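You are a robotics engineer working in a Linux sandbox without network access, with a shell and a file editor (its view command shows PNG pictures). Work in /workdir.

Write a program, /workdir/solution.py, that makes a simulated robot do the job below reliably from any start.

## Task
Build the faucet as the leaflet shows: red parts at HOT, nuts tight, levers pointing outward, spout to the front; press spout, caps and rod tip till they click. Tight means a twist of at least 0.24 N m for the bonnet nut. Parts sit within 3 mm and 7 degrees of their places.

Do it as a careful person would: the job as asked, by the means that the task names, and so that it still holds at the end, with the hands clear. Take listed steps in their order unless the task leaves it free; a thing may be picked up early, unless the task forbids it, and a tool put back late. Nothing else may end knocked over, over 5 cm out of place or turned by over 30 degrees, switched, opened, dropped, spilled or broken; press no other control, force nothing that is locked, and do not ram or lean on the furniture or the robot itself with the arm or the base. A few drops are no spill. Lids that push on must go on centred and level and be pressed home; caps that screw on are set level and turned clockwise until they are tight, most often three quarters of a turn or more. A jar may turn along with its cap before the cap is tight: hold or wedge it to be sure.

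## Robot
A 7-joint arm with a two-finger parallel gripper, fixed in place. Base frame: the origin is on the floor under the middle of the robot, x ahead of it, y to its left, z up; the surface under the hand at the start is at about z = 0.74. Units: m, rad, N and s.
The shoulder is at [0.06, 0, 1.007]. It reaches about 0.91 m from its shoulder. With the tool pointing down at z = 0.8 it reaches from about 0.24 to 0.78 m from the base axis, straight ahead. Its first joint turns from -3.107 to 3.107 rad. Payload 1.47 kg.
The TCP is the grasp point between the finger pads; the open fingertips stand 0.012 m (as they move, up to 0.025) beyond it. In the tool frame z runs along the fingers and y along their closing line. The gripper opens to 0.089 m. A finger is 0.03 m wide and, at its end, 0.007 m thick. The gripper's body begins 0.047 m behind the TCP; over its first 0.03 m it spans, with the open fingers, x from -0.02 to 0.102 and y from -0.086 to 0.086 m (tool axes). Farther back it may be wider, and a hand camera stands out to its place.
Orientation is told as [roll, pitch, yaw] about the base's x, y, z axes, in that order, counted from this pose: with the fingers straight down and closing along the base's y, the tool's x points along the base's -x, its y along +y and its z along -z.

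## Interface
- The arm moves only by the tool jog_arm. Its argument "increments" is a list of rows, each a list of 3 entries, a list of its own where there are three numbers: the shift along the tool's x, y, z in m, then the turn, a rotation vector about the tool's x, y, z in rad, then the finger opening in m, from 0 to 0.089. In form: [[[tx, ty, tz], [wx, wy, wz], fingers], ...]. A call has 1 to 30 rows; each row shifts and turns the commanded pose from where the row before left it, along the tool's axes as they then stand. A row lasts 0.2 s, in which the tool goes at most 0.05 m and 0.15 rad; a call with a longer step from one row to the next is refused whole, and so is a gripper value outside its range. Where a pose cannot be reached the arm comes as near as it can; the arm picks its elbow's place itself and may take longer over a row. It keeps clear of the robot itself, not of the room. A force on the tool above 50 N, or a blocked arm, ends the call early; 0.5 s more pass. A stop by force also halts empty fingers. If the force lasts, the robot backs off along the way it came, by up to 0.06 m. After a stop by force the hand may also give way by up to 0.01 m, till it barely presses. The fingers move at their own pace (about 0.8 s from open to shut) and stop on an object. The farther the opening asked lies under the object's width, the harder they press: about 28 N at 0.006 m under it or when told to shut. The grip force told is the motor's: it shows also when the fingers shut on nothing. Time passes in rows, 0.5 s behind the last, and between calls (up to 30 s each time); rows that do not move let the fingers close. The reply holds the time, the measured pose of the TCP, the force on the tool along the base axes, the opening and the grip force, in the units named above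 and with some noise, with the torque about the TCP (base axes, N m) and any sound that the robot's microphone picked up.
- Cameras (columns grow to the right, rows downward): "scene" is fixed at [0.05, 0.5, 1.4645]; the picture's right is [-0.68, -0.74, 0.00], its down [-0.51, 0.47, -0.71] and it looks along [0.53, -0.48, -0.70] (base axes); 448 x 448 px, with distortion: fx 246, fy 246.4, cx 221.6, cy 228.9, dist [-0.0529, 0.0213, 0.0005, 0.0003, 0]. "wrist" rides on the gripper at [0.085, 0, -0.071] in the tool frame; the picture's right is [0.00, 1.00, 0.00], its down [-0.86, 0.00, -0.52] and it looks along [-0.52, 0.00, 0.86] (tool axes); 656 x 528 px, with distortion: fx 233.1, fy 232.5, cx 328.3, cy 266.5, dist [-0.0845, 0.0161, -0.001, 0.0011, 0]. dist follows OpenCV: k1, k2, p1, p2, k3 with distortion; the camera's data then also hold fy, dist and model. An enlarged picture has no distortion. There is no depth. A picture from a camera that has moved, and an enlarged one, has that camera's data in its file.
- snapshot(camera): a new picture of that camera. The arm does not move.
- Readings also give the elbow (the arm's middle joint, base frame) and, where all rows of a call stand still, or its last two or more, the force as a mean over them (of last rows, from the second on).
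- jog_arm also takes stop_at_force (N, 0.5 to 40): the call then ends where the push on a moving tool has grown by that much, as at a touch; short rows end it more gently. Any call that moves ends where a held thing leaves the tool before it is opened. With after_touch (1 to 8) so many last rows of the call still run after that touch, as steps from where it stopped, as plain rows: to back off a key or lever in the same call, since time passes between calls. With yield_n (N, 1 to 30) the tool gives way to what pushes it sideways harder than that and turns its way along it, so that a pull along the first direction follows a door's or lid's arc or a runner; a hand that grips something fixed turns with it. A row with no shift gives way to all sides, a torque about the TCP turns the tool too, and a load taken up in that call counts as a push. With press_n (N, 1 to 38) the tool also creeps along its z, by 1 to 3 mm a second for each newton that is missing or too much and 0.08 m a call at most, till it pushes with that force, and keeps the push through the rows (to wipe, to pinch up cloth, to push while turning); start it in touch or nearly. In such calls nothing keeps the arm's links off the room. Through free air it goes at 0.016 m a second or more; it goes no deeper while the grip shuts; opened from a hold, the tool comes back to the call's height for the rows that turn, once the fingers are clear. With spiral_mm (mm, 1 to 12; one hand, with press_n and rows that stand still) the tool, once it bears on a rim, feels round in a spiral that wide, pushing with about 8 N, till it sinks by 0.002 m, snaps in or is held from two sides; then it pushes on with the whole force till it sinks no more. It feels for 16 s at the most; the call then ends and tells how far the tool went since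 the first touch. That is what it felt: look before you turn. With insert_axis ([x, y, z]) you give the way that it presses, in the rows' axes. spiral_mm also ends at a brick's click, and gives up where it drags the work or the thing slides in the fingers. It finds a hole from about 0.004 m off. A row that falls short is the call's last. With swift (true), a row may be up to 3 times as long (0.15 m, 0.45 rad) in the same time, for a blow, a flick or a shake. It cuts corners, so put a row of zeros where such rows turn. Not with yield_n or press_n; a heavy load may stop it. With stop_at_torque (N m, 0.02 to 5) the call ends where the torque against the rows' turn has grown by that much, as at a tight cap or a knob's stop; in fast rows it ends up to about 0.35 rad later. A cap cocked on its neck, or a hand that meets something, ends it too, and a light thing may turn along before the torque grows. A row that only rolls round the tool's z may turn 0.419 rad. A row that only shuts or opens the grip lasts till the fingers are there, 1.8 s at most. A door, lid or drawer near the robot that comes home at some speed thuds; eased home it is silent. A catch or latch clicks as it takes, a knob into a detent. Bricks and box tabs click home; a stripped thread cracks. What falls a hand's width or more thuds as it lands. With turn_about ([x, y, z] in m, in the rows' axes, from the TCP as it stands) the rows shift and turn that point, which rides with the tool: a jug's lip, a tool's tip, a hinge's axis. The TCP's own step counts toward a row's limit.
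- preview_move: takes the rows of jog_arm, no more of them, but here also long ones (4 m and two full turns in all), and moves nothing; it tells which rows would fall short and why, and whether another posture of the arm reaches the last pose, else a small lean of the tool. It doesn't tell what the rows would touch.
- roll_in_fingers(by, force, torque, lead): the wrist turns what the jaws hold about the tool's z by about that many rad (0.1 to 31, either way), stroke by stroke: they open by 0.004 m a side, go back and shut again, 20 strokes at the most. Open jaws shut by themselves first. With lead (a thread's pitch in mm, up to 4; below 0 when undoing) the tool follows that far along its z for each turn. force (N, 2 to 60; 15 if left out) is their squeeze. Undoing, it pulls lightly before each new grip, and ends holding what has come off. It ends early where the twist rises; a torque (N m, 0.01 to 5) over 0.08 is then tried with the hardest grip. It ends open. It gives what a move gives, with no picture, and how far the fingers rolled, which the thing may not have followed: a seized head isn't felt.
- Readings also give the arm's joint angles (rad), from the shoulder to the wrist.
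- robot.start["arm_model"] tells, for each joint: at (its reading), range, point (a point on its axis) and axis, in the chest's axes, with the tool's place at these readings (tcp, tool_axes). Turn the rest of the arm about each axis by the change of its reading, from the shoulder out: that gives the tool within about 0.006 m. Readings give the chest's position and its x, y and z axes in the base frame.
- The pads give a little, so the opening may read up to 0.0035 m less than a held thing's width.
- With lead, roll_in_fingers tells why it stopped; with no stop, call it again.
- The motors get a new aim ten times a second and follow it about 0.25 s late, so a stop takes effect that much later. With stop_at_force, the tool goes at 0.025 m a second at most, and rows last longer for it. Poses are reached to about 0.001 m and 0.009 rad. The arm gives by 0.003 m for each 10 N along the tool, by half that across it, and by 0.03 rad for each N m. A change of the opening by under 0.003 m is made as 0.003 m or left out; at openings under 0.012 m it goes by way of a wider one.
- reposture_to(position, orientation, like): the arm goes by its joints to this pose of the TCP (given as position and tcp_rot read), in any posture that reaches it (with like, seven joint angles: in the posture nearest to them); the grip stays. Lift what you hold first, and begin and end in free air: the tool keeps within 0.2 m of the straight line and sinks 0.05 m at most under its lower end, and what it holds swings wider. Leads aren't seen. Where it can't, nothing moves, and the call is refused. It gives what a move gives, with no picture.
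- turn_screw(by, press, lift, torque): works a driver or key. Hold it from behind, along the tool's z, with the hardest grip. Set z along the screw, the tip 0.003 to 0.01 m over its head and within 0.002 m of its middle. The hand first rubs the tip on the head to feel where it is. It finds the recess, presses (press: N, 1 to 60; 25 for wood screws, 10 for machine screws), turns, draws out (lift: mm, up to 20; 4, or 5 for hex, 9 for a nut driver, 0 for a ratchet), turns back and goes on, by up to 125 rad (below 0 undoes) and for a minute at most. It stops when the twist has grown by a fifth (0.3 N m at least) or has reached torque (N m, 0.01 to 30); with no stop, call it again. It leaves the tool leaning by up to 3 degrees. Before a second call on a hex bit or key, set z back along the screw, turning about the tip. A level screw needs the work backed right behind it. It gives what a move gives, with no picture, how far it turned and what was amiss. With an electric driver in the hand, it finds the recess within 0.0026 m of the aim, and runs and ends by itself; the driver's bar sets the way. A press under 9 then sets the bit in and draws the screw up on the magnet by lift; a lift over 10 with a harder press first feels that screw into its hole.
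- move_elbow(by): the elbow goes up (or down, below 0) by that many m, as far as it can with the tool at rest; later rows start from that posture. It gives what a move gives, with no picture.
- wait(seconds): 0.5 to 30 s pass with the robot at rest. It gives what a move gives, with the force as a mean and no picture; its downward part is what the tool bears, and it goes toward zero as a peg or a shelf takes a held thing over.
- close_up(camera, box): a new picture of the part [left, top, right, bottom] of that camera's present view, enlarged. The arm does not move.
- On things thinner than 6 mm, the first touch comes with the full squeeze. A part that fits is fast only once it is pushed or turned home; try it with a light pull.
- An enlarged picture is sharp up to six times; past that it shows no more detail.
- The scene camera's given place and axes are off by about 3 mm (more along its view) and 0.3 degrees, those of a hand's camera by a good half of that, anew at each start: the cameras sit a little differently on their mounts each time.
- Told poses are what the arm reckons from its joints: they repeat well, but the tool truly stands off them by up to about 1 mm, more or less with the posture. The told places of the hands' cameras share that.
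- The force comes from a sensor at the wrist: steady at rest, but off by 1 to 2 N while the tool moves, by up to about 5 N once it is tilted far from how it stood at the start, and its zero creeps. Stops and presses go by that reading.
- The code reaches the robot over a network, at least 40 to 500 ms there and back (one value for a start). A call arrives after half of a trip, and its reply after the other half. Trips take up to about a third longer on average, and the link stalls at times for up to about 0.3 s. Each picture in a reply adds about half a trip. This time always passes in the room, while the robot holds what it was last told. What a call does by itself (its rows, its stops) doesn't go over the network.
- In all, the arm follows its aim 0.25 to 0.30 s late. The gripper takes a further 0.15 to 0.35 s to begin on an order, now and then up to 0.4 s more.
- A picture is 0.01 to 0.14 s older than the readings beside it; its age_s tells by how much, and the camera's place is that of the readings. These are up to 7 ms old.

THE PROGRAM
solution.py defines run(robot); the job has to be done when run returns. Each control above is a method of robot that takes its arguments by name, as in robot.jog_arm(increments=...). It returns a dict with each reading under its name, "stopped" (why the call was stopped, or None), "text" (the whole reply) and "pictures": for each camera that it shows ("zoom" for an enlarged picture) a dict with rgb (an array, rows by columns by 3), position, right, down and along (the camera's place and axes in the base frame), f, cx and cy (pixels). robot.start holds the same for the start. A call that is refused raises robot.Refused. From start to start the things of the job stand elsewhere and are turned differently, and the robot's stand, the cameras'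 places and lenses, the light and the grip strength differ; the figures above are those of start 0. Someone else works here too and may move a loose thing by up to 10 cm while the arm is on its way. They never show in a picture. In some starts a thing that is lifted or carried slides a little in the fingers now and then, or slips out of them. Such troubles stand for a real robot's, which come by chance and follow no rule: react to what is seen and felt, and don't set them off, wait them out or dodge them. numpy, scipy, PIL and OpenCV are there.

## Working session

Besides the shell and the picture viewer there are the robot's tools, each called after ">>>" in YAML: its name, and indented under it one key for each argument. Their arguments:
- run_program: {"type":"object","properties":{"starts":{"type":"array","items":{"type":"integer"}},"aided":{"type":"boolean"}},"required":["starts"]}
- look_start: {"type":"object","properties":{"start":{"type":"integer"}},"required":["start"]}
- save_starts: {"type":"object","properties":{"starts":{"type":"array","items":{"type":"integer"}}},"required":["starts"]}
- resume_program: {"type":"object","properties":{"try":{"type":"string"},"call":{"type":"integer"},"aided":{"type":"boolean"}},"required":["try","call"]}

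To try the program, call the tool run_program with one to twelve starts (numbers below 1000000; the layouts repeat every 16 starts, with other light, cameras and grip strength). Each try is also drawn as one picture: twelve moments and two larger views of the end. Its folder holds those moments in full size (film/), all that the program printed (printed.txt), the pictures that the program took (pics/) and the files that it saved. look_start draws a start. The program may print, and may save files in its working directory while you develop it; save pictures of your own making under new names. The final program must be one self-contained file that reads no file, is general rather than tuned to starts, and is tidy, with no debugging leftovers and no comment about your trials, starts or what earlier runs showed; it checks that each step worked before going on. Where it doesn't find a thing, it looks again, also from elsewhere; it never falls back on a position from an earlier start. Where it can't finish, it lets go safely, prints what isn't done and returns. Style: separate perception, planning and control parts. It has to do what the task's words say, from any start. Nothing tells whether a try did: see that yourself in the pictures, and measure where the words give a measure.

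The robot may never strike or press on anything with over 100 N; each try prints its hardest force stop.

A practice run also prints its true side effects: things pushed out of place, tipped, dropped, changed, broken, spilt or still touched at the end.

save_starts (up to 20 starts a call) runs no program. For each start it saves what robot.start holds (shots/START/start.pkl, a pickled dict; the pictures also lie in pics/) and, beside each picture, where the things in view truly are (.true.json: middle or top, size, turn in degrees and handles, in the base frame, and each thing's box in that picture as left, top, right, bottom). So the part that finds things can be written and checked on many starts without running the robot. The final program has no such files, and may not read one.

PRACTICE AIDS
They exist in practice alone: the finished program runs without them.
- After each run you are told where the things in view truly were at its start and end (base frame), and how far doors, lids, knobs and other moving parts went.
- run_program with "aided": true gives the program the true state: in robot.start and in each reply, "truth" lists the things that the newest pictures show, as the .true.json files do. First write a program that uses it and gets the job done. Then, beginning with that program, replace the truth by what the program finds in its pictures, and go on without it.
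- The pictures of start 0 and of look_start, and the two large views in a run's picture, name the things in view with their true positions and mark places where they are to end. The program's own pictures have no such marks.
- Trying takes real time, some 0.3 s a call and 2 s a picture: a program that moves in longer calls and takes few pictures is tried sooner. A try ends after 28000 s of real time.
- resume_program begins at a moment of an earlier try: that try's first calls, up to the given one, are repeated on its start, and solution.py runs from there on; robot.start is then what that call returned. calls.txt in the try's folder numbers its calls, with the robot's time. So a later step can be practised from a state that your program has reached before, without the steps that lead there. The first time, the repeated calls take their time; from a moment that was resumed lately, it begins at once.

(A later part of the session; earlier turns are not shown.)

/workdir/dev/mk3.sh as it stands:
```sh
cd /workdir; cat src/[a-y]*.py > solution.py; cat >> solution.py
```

>>> run_program:
  starts: [4,22,57,3,15,5]
  aided: true

```text
start 4: the program ran to its end; ended at 273 s after 142 calls; force stops 0; side effects: none; picture: runs/042_start4/film.png
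truly, at the start (base frame, m): red cartridge middle [0.555, 0.287, 0.785], turned -45.0 degrees; chrome bell cover middle [0.614, 0.018, 0.762], turned 18.0 degrees; faucet lever middle [0.442, 0.117, 0.757], turned -45.0 degrees; blue cartridge middle [0.272, 0.569, 0.785], turned -45.0 degrees; chrome bell cover middle [0.145, 0.335, 0.771], turned 102.0 degrees; faucet lever middle [0.08, 0.444, 0.757], turned -153.0 degrees; black base ring middle [0.15, 0.523, 0.754], turned 120.0 degrees; black base ring middle [0.385, 0.257, 0.754], turned -41.0 degrees; black base ring middle [0.36, 0.151, 0.754], turned -62.0 degrees; drain lift rod middle [0.127, 0.58, 0.794], turned -45.0 degrees; bonnet nut middle [0.608, 0.234, 0.758], turned -45.0 degrees; red index cap middle [0.53, 0.366, 0.755], turned -125.0 degrees; bonnet nut middle [0.219, 0.622, 0.758], turned -45.0 degrees; blue index cap middle [-0.016, 0.524, 0.755], turned 110.0 degrees; faucet spout middle [0.532, 0.066, 0.803], turned -45.0 degrees; brass rod tip middle [0.256, 0.368, 0.757], turned -162.0 degrees
truly, at the end (base frame, m): red cartridge middle [0.555, 0.287, 0.785], turned -45.0 degrees; chrome bell cover middle [0.614, 0.018, 0.762], turned 18.0 degrees; faucet lever middle [0.442, 0.117, 0.757], turned -45.0 degrees; blue cartridge middle [0.272, 0.569, 0.785], turned -45.0 degrees; chrome bell cover middle [0.145, 0.335, 0.771], turned 102.0 degrees; faucet lever middle [0.08, 0.444, 0.757], turned -153.0 degrees; black base ring middle [0.15, 0.523, 0.754], turned 120.0 degrees; black base ring middle [0.378, 0.392, 0.774], turned -55.0 degrees; black base ring middle [0.36, 0.151, 0.754], turned -62.0 degrees; drain lift rod middle [0.127, 0.58, 0.794], turned -45.0 degrees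; bonnet nut middle [0.608, 0.234, 0.758], turned -45.0 degrees; red index cap middle [0.53, 0.366, 0.755], turned -125.0 degrees; bonnet nut middle [0.219, 0.622, 0.758], turned -45.0 degrees; blue index cap middle [-0.016, 0.524, 0.755], turned 110.0 degrees; faucet spout middle [0.349, 0.364, 0.834], turned -45.0 degrees; brass rod tip middle [0.256, 0.368, 0.757], turned -162.0 degrees
ring (stub): the ring has moved
The faucet is built.

start 22: the program ran to its end; ended at 314 s after 146 calls; force stops 0; side effects: none; picture: runs/042_start22/film.png
truly, at the start (base frame, m): red cartridge middle [0.626, 0.287, 0.785], turned -45.0 degrees; chrome bell cover middle [0.752, 0.074, 0.762], turned 150.0 degrees; faucet lever middle [0.513, 0.117, 0.757], turned -45.0 degrees; blue cartridge middle [0.343, 0.569, 0.785], turned -45.0 degrees; chrome bell cover middle [0.193, 0.656, 0.771], turned -4.0 degrees; faucet lever middle [0.157, 0.444, 0.757], turned -154.0 degrees; black base ring middle [0.083, 0.469, 0.754], turned 36.0 degrees; black base ring middle [0.292, 0.394, 0.754], turned 152.0 degrees; black base ring middle [0.464, 0.199, 0.754], turned 59.0 degrees; drain lift rod middle [0.198, 0.58, 0.794], turned -45.0 degrees; bonnet nut middle [0.679, 0.234, 0.758], turned -45.0 degrees; red index cap middle [0.334, 0.246, 0.755], turned 116.0 degrees; bonnet nut middle [0.29, 0.622, 0.758], turned -45.0 degrees; blue index cap middle [0.058, 0.523, 0.755], turned 131.0 degrees; faucet spout middle [0.59, 0.088, 0.765], turned -65.0 degrees; brass rod tip middle [0.415, 0.292, 0.757], turned 75.0 degrees
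truly, at the end (base frame, m): red cartridge middle [0.626, 0.286, 0.785], turned -45.0 degrees; chrome bell cover middle [0.752, 0.074, 0.762], turned 150.0 degrees; faucet lever middle [0.512, 0.117, 0.757], turned -46.0 degrees; blue cartridge middle [0.343, 0.569, 0.785], turned -45.0 degrees; chrome bell cover middle [0.193, 0.656, 0.771], turned -4.0 degrees; faucet lever middle [0.157, 0.444, 0.757], turned -154.0 degrees; black base ring middle [0.082, 0.469, 0.754], turned 36.0 degrees; black base ring middle [0.449, 0.392, 0.774], turned 133.0 degrees; black base ring middle [0.464, 0.199, 0.754], turned 59.0 degrees; drain lift rod middle [0.198, 0.58, 0.794], turned -45.0 degrees; bonnet nut middle [0.679, 0.233, 0.758], turned -45.0 degrees; red index cap middle [0.333, 0.246, 0.755], turned 116.0 degrees; bonnet nut middle [0.29, 0.622, 0.758], turned -45.0 degrees; blue index cap middle [0.058, 0.523, 0.755], turned 131.0 degrees; faucet spout middle [0.42, 0.364, 0.834], turned -45.0 degrees; brass rod tip middle [0.415, 0.292, 0.757], turned 75.0 degrees
The faucet is built.

start 57: the program ran to its end; ended at 331 s after 147 calls; force stops 0; side effects: none; picture: runs/042_start57/film.png
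truly, at the start (base frame, m): red cartridge middle [0.626, 0.287, 0.785], turned -45.0 degrees; chrome bell cover middle [0.757, 0.136, 0.77], turned -148.0 degrees; faucet lever middle [0.513, 0.117, 0.757], turned -45.0 degrees; blue cartridge middle [0.343, 0.569, 0.785], turned -45.0 degrees; chrome bell cover middle [0.11, 0.603, 0.771], turned 153.0 degrees; faucet lever middle [0.173, 0.456, 0.757], turned 135.0 degrees; black base ring middle [0.008, 0.498, 0.75], turned 82.0 degrees; black base ring middle [0.231, 0.353, 0.754], turned 161.0 degrees; black base ring middle [0.616, 0.352, 0.754], turned -135.0 degrees; drain lift rod middle [0.198, 0.58, 0.794], turned -45.0 degrees; bonnet nut middle [0.679, 0.234, 0.758], turned -45.0 degrees; red index cap middle [0.466, 0.251, 0.755], turned -92.0 degrees; bonnet nut middle [0.29, 0.622, 0.758], turned -45.0 degrees; blue index cap middle [0.226, 0.679, 0.755], turned 34.0 degrees; faucet spout middle [0.627, 0.08, 0.765], turned 48.0 degrees; brass rod tip middle [0.306, 0.384, 0.757], turned -47.0 degrees
truly, at the end (base frame, m): red cartridge middle [0.626, 0.287, 0.785], turned -45.0 degrees; chrome bell cover middle [0.757, 0.136, 0.77], turned -148.0 degrees; faucet lever middle [0.513, 0.117, 0.757], turned -45.0 degrees; blue cartridge middle [0.343, 0.569, 0.785], turned -45.0 degrees; chrome bell cover middle [0.11, 0.603, 0.771], turned 153.0 degrees; faucet lever middle [0.173, 0.456, 0.757], turned 135.0 degrees; black base ring middle [0.008, 0.498, 0.75], turned 82.0 degrees; black base ring middle [0.449, 0.392, 0.774], turned 144.0 degrees; black base ring middle [0.616, 0.352, 0.754], turned -135.0 degrees; drain lift rod middle [0.198, 0.58, 0.794], turned -45.0 degrees; bonnet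 nut middle [0.679, 0.234, 0.758], turned -45.0 degrees; red index cap middle [0.466, 0.251, 0.755], turned -92.0 degrees; bonnet nut middle [0.29, 0.622, 0.758], turned -45.0 degrees; blue index cap middle [0.226, 0.679, 0.755], turned 34.0 degrees; faucet spout middle [0.42, 0.364, 0.834], turned -45.0 degrees; brass rod tip middle [0.306, 0.384, 0.757], turned -47.0 degrees
The faucet is built.

start 3: the program ran to its end; ended at 217 s after 115 calls; force stops 0; side effects: none; picture: runs/042_start3/film.png
truly, at the start (base frame, m): red cartridge middle [0.696, 0.287, 0.785], turned -45.0 degrees; chrome bell cover middle [0.824, 0.084, 0.762], turned -146.0 degrees; faucet lever middle [0.583, 0.117, 0.757], turned -45.0 degrees; blue cartridge middle [0.413, 0.569, 0.785], turned -45.0 degrees; chrome bell cover middle [0.243, 0.336, 0.769], turned 143.0 degrees; faucet lever middle [0.244, 0.456, 0.757], turned 135.0 degrees; black base ring middle [0.136, 0.467, 0.754], turned -39.0 degrees; black base ring middle [0.327, 0.39, 0.754], turned -78.0 degrees; black base ring middle [0.609, 0.19, 0.754], turned 165.0 degrees; drain lift rod middle [0.268, 0.58, 0.794], turned -45.0 degrees; bonnet nut middle [0.749, 0.245, 0.758], turned -77.0 degrees; red index cap middle [0.717, 0.334, 0.755], turned -148.0 degrees; bonnet nut middle [0.36, 0.622, 0.758], turned -45.0 degrees; blue index cap middle [0.29, 0.656, 0.755], turned -1.0 degrees; faucet spout middle [0.673, 0.066, 0.803], turned -45.0 degrees; brass rod tip middle [0.46, 0.319, 0.757], turned 135.0 degrees
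truly, at the end (base frame, m): red cartridge middle [0.696, 0.287, 0.785], turned -45.0 degrees; chrome bell cover middle [0.824, 0.084, 0.762], turned -146.0 degrees; faucet lever middle [0.583, 0.117, 0.757], turned -45.0 degrees; blue cartridge middle [0.413, 0.569, 0.785], turned -45.0 degrees; chrome bell cover middle [0.243, 0.336, 0.769], turned 143.0 degrees; faucet lever middle [0.244, 0.456, 0.757], turned 135.0 degrees; black base ring middle [0.136, 0.467, 0.754], turned -39.0 degrees; black base ring middle [0.519, 0.393, 0.774], turned -92.0 degrees; black base ring middle [0.609, 0.19, 0.754], turned 165.0 degrees; drain lift rod middle [0.268, 0.58, 0.794], turned -45.0 degrees; bonnet nut middle [0.749, 0.245, 0.758], turned -77.0 degrees; red index cap middle [0.717, 0.334, 0.755], turned -148.0 degrees; bonnet nut middle [0.36, 0.622, 0.758], turned -45.0 degrees; blue index cap middle [0.29, 0.656, 0.755], turned -1.0 degrees; faucet spout middle [0.491, 0.364, 0.834], turned -46.0 degrees; brass rod tip middle [0.46, 0.319, 0.757], turned 135.0 degrees
The faucet is built.

start 15: the program ran to its end; ended at 249 s after 112 calls; force stops 0; side effects: none; picture: runs/042_start15/film.png
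truly, at the start (base frame, m): red cartridge middle [0.732, 0.251, 0.785], turned -45.0 degrees; chrome bell cover middle [0.863, 0.065, 0.762], turned 37.0 degrees; faucet lever middle [0.619, 0.081, 0.757], turned -45.0 degrees; blue cartridge middle [0.449, 0.534, 0.785], turned -45.0 degrees; chrome bell cover middle [0.142, 0.425, 0.767], turned 65.0 degrees; faucet lever middle [0.279, 0.421, 0.757], turned 135.0 degrees; black base ring middle [0.368, 0.258, 0.754], turned -153.0 degrees; black base ring middle [0.344, 0.342, 0.754], turned 61.0 degrees; black base ring middle [0.667, 0.206, 0.754], turned 46.0 degrees; drain lift rod middle [0.304, 0.545, 0.794], turned -45.0 degrees; bonnet nut middle [0.785, 0.198, 0.758], turned -45.0 degrees; red index cap middle [0.555, 0.21, 0.755], turned 28.0 degrees; bonnet nut middle [0.393, 0.601, 0.758], turned 9.0 degrees; blue index cap middle [0.373, 0.539, 0.755], turned 69.0 degrees; faucet spout middle [0.709, 0.031, 0.803], turned -45.0 degrees; brass rod tip middle [0.47, 0.207, 0.757], turned 50.0 degrees
truly, at the end (base frame, m): red cartridge middle [0.732, 0.251, 0.785], turned -45.0 degrees; chrome bell cover middle [0.863, 0.065, 0.762], turned 37.0 degrees; faucet lever middle [0.619, 0.081, 0.757], turned -45.0 degrees; blue cartridge middle [0.449, 0.534, 0.785], turned -45.0 degrees; chrome bell cover middle [0.142, 0.425, 0.767], turned 65.0 degrees; faucet lever middle [0.279, 0.421, 0.757], turned 135.0 degrees; black base ring middle [0.368, 0.258, 0.754], turned -153.0 degrees; black base ring middle [0.344, 0.342, 0.754], turned 61.0 degrees; black base ring middle [0.555, 0.357, 0.774], turned -20.0 degrees; drain lift rod middle [0.304, 0.545, 0.794], turned -45.0 degrees; bonnet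 nut middle [0.785, 0.198, 0.758], turned -45.0 degrees; red index cap middle [0.555, 0.21, 0.755], turned 28.0 degrees; bonnet nut middle [0.393, 0.601, 0.758], turned 9.0 degrees; blue index cap middle [0.373, 0.539, 0.755], turned 69.0 degrees; faucet spout middle [0.526, 0.329, 0.834], turned -45.0 degrees; brass rod tip middle [0.47, 0.207, 0.757], turned 50.0 degrees
The faucet is built.

start 5: the program ran to its end; ended at 256 s after 148 calls; force stops 0; side effects: none; picture: runs/042_start5/film.png
truly, at the start (base frame, m): red cartridge middle [0.661, 0.322, 0.785], turned -45.0 degrees; chrome bell cover middle [0.718, 0.182, 0.771], turned 82.0 degrees; faucet lever middle [0.548, 0.152, 0.757], turned -45.0 degrees; blue cartridge middle [0.378, 0.605, 0.785], turned -45.0 degrees; chrome bell cover middle [0.277, 0.757, 0.771], turned 90.0 degrees; faucet lever middle [0.209, 0.492, 0.757], turned 135.0 degrees; black base ring middle [0.165, 0.641, 0.754], turned -144.0 degrees; black base ring middle [0.297, 0.417, 0.754], turned -31.0 degrees; black base ring middle [0.465, 0.262, 0.754], turned 100.0 degrees; drain lift rod middle [0.233, 0.615, 0.794], turned -45.0 degrees; bonnet nut middle [0.714, 0.269, 0.758], turned -45.0 degrees; red index cap middle [0.665, 0.372, 0.755], turned 147.0 degrees; bonnet nut middle [0.322, 0.672, 0.758], turned 132.0 degrees; blue index cap middle [0.212, 0.423, 0.755], turned -38.0 degrees; faucet spout middle [0.63, 0.109, 0.765], turned -37.0 degrees; brass rod tip middle [0.416, 0.317, 0.757], turned -124.0 degrees
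truly, at the end (base frame, m): red cartridge middle [0.661, 0.322, 0.785], turned -45.0 degrees; chrome bell cover middle [0.718, 0.182, 0.771], turned 82.0 degrees; faucet lever middle [0.548, 0.152, 0.757], turned -45.0 degrees; blue cartridge middle [0.378, 0.605, 0.785], turned -45.0 degrees; chrome bell cover middle [0.277, 0.757, 0.771], turned 90.0 degrees; faucet lever middle [0.208, 0.491, 0.757], turned 135.0 degrees; black base ring middle [0.165, 0.641, 0.754], turned -144.0 degrees; black base ring middle [0.297, 0.417, 0.754], turned -31.0 degrees; black base ring middle [0.484, 0.428, 0.774], turned 117.0 degrees; drain lift rod middle [0.233, 0.615, 0.794], turned -45.0 degrees; bonnet nut middle [0.714, 0.269, 0.758], turned -45.0 degrees; red index cap middle [0.665, 0.372, 0.755], turned 147.0 degrees; bonnet nut middle [0.322, 0.672, 0.758], turned 132.0 degrees; blue index cap middle [0.212, 0.423, 0.755], turned -38.0 degrees; faucet spout middle [0.455, 0.399, 0.834], turned -46.0 degrees; brass rod tip middle [0.416, 0.317, 0.757], turned -124.0 degrees
The faucet is built.
```

```bash
cd /workdir; sh dev/mk3.sh </dev/null; for s in 4 22 57 3 15 5; do echo == $s; sed -n '/STEP spout/,$p' runs/042_start$s/log.txt | grep -v "no plan" | sed 's/ err.*//' | cut -c1-150 | head -34; done
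```

```text
== 4
[97|205] STEP spout (stub) real 527s
[101|212]   locate spout s=0.70 at [562.1  95.9 749.9] moved [ 0.3 -0.2 -0.1] tilt 2.2 yaw -135
[101|212]   plan cost -0.91 grip-lean 0 lean 2 roll 0.64 at [30.2  0.  82.3] open 43 (3.2s)
[103|220]   reach spout s=0.73 d(tool)=[ 0.3 -0.1  0. ]
[109|230]     grip 25.6 of 28.8 F [ 0.2 -0.1 -0.1] 27.9N
[111|232]     WEIGHT [0.0, -0.47, -1.99] [-0.2 -0.3  0.3] torque [-0.042  0.057 -0.012] tcp [30.  0. 82.]
[113|238]   in_hand spout s=0.76 d(tool)=[ 0.  -0.3 -0.1] r=[-0.   0.8  0.1]
[115|240]   in_hand spout s=0.77 d(tool)=[-0.1 -0.  -0. ] r=[0.  0.3 0.1]
[116|240]   insert stub s=0.85 d(tool)=[ 0.2 -0.1  0. ] 
[122|248]     touch [-0.4  0.2  2.6] F [ 0.   0.1 -0.2]
[136|263]     heard snap F [1.4, 1.2, 25.4]
[137|266]     pressed 42 rest F [ 2.4  2.7 -0.1] z 0.8383
[141|271]   check spout s=0.75 d(tool)=[-0.  -0.3  0.1] r=[-0.2 -0.4  0.2]
[142|273] END real 623s cpu 200s 340MB
== 22
[71|169] STEP spout (stub) real 370s
[75|179]   locate spout s=0.77 at [592.5  20.8 771.5] moved [-0.3  0.4  0.1] tilt 96.1 yaw 40
[79|189]   locate peg s=0.80 at [633.   95.4 749.2] moved [ 0.5 -0.6  0.1] tilt 0.2 yaw -6 
[79|189]   plan cost 4.06 grip-lean 45 lean 51 roll -1.01 at [24.7  0.  49.5] open 43 (0.0s)
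[81|194]   reach spout s=0.64 d(tool)=[ 0.3 -0.7  0.3]
[84|203]     grip 29.2 of 28.8 F [0.3 0.  0. ] 27.9N
[86|205]     WEIGHT [0.16, -0.06, -2.6] [ 0.2  0.3 -0.4] torque [-0.054 -0.048  0.089] tcp [ -0. -17.  52.]
[88|213]   in_hand spout s=0.73 d(tool)=[ 0.  -0.  -1.2] r=[ 0.7  0.1 -0.6]
[90|217]   in_hand spout s=0.78 d(tool)=[ 0.1  0.  -0.2] r=[0.4 0.3 0.4]
[91|217]   insert mesh s=0.60 d(tool)=[ 0.4 -0.3 -0.4] 
[97|229]     touch [0.  0.1 2.5] F [-0.6 -0.2  2.1]
[103|240]   locate spout s=0.70 at [633.8  96.1 751.5] moved [-3.1  1.7 -1.4] tilt 4.8 yaw 176
[103|240]   plan cost -0.93 grip-lean 0 lean 5 roll -0.25 at [30.2  0.  82.3] open 43 (0.0s)
[105|244]   reach spout s=0.64 d(tool)=[-0.2  0.1 -0. ]
[108|252]     grip 25.6 of 28.8 F [ 0.2  0.  -0.3] 27.3N
[110|254]     WEIGHT [0.02, 0.48, -2.63] [-0.2  0.8 -0.2] torque [ 0.07  -0.006  0.006] tcp [31.  0. 82.]
[112|261]   in_hand spout s=0.75 d(tool)=[-0.7  0.2  0.2] r=[-0.6 -0.3  0.1]
[114|264]   in_hand spout s=0.75 d(tool)=[-0.3  0.   0.2] r=[-0.   0.4 -0. ]
[115|264]   insert stub s=0.84 d(tool)=[-0.5  0.   0. ] 
[118|272]     touch [-0.1  0.2  2.9] F [0.  0.1 0.8]
[140|302]     heard snap F [2.4, 2.8, 26.9]
[141|306]     pressed 42 rest F [ 1.5  2.4 -0.5] z 0.8343
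[145|311]   check spout s=0.75 d(tool)=[-0.1 -0.4  0.3] r=[-0.  -0.   0.1]
[146|314] END real 576s cpu 92s 310MB
== 57
[79|184] STEP spout (stub) real 406s
[83|194]   locate spout s=0.64 at [626.4  12.4 770.5] moved [-0.1 -0.  -0.5] tilt 96.4 yaw 143
[87|205]   locate peg s=0.77 at [633.1  95.5 749. ] moved [-0.4 -0.5 -0.2] tilt 0.4 yaw 8 
[87|205]   plan cost 2.20 grip-lean 101 lean 5 roll 0.84 at [-44.6   0.    4.9] open 43 (0.0s)
[89|211]   reach spout s=0.67 d(tool)=[-0.1 -0.  -0. ]
[95|223]     grip 29.7 of 28.8 F [-0.8 -0.2 -0.2] 28.6N
[97|225]     WEIGHT [0.32, -0.01, -2.09] [0.4 0.  0.4] torque [ 0.072 -0.002 -0.005] tcp [-0. 14. 43.]
[99|231]   in_hand spout s=0.72 d(tool)=[ 2.   0.3 -0.9] r=[ 0.2 -0.3  1.2]
[101|238]   in_hand spout s=0.75 d(tool)=[ 0.4  0.1 -0.2] r=[0.2 0.  0. ]
[106|247]     touch [-0.2  0.3 31.3] F [-0.1  0.1 -0.1]
[108|251]     SET DOWN tilt 96 lean 5
[112|258]   locate spout s=0.68 at [553.1 127.5 772. ] moved [-0.  -0.3 -1.1] tilt 96.5 yaw 119
[112|258]   plan cost 4.40 grip-lean 68 lean 29 roll 0.24 at [-37.    0.   37.6] open 43 (0.0s)
[114|264]   reach spout s=0.68 d(tool)=[ 0.  -0.1 -0. ]
[117|272]     grip 29.0 of 28.8 F [ 0.6 -0.1  0.4] 27.8N
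[119|274]     WEIGHT [0.51, -0.17, -2.16] [-0.1  0.1  0. ] torque [ 0.109 -0.039 -0.003] tcp [-0. 21. 48.]
[121|282]   in_hand spout s=0.73 d(tool)=[ 0.2 -0.  -0.2] r=[-0.2  0.6  0.4]
[123|286]   in_hand spout s=0.77 d(tool)=[ 0.2  0.3 -0.2] r=[0.1 0.2 0.3]
[124|286]   insert stub s=0.00 d(tool)=[0. 0. 0.] 
[127|294]     touch [-0.   0.1  1.8] F [-0.8 -0.8  2.6]
[141|318]     heard snap F [1.7, 1.2, 20.2]
[142|322]     pressed 42 rest F [ 2.3  2.4 -0.5] z 0.8384
[146|328]   check spout s=0.74 d(tool)=[ 0.1 -0.4  0.2] r=[-0.1 -0.5  0.3]
[147|331] END real 600s cpu 112s 314MB
== 3
[69|144] STEP spout (stub) real 383s
[73|151]   locate spout s=0.60 at [703.1  96.2 749.7] moved [-0.1 -0.6  0.2] tilt 2.2 yaw -135
[73|151]   plan cost -0.90 grip-lean 0 lean 2 roll 0.68 at [30.2  0.  82.3] open 43 (3.3s)
[75|160]   reach spout s=0.66 d(tool)=[-0.3 -0.3 -0. ]
[78|167]     grip 25.7 of 28.8 F [0.  0.  0.2] 27.9N
[80|169]     WEIGHT [0.17, 0.05, -2.17] [ 0.2  0.1 -0.1] torque [-0.008 -0.035  0.01 ] tcp [31. -0. 83.]
[82|175]   in_hand spout s=0.68 d(tool)=[0.3 0.1 0.3] r=[-0.6  0.7  0.2]
[84|177]   in_hand spout s=0.70 d(tool)=[-0.2  0.  -0.2] r=[-0.1  0.5 -0. ]
[85|177]   insert stub s=0.82 d(tool)=[ 0.  -0.4 -0. ] 
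[91|186]     touch [0.1 0.2 2.6] F [-0.3  0.   0.5]
[109|206]     heard snap F [1.8, 1.4, 22.5]
[110|209]     pressed 42 rest F [ 3.9  3.3 -0.2] z 0.8372
[114|214]   check spout s=0.71 d(tool)=[ 0.  -0.4 -0.3] r=[ 0.  -0.2  0.3]
[115|217] END real 478s cpu 109s 314MB
== 15
[71|170] STEP spout (stub) real 407s
[75|179]   locate spout s=0.62 at [739.   61.2 749.1] moved [ 0.2  0.4 -0.6] tilt 2.4 yaw -134
[75|179]   plan cost -0.89 grip-lean 0 lean 2 roll 0.74 at [30.2  0.  82.3] open 43 (3.3s)
[77|186]   reach spout s=0.69 d(tool)=[-0.3  0.3 -0. ]
[81|196]     grip 25.6 of 28.8 F [ 0.  -0.2 -0. ] 28.3N
[83|198]     WEIGHT [-0.11, -0.11, -2.28] [-0.5  0.2  0.1] torque [0.014 0.028 0.001] tcp [30. -0. 82.]
[85|204]   in_hand spout s=0.73 d(tool)=[-0.2  0.3 -1.3] r=[-0.   0.6  0.3]
[87|208]   in_hand spout s=0.70 d(tool)=[-0.1 -0.  -0. ] r=[ 0.   0.3 -0. ]
[88|208]   insert stub s=0.83 d(tool)=[ 0.1 -0.  -0. ] 
[92|216]     touch [-0.2  0.1  2.8] F [-0.1 -0.5  0.5]
[106|237]     heard snap F [3.3, 2.3, 20.5]
[107|240]     pressed 42 rest F [2.7 2.3 0.2] z 0.8380
[111|246]   check spout s=0.71 d(tool)=[-0.   0.  -0.5] r=[ 0.2 -0.2  0.3]
[112|249] END real 527s cpu 108s 318MB
== 5
[72|138] STEP spout (stub) real 351s
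[76|144]   locate spout s=0.69 at [665.4  51.5 771.3] moved [-0.2 -0.2 -0.4] tilt 95.8 yaw 70
[80|153]   locate peg s=0.78 at [668.5 130.5 749.4] moved [ 0.2 -0.2 -0.1] tilt 0.1 yaw -1 
[80|153]   plan cost 4.17 grip-lean 45 lean 51 roll -0.49 at [24.7  0.  49.5] open 43 (0.0s)
[82|157]   reach spout s=0.66 d(tool)=[ 0.6 -0.5  0.7]
[86|166]     grip 29.0 of 28.8 F [ 0.1 -0.1  0.3] 28.1N
[88|167]     WEIGHT [0.32, 0.61, -3.45] [ 0.1  0.6 -1.4] torque [-0.215  0.08   0.148] tcp [  0. -17.  52.]
[90|174]   in_hand spout s=0.81 d(tool)=[-0.1 -0.1 -1.1] r=[-0.1  0.  -0.4]
[92|177]   in_hand spout s=0.83 d(tool)=[-0. -0.  0.] r=[-0.  -0.1 -0. ]
[93|177]   insert mesh s=0.58 d(tool)=[ 0.4 -0.1 -0.3] 
[98|186]     touch [ 0.5 -0.2  1.7] F [-0.2  0.1  2.2]
[104|195]   locate spout s=0.69 at [669.6 130.6 751.4] moved [-3.6 -0.3 -1.1] tilt 4.9 yaw 180
[104|195]   plan cost -0.93 grip-lean 0 lean 5 roll -0.23 at [30.2  0.  82.3] open 43 (0.0s)
[106|199]   reach spout s=0.60 d(tool)=[-0.1 -0.1 -0. ]
[109|206]     grip 25.5 of 28.8 F [ 0.  -0.6 -0.1] 27.7N
[111|207]     WEIGHT [-0.1, -0.18, -2.36] [-0.1  0.  -0.1] torque [-0.03   0.01  -0.002] tcp [31. -0. 83.]
[113|213]   in_hand spout s=0.74 d(tool)=[-0.4  0.5 -0.2] r=[-1.3 -0.6 -0.4]
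[115|216]   in_hand spout s=0.73 d(tool)=[0.1 0.1 0.1] r=[-0.1 -0.1 -0. ]
[116|216]   insert stub s=0.88 d(tool)=[ 0.1 -0.1 -0. ] 
[121|223]     touch [-0.3  0.4  2.4] F [0.1 0.2 0.2]
[142|245]     heard snap F [3.9, 5.4, 27.5]
[143|248]     pressed 42 rest F [4.3 5.  0.1] z 0.8291
[147|253]   check spout s=0.76 d(tool)=[-0.  -0.7 -1.5] r=[-0.   0.1  0.9]
[148|256] END real 538s cpu 93s 319MB
```

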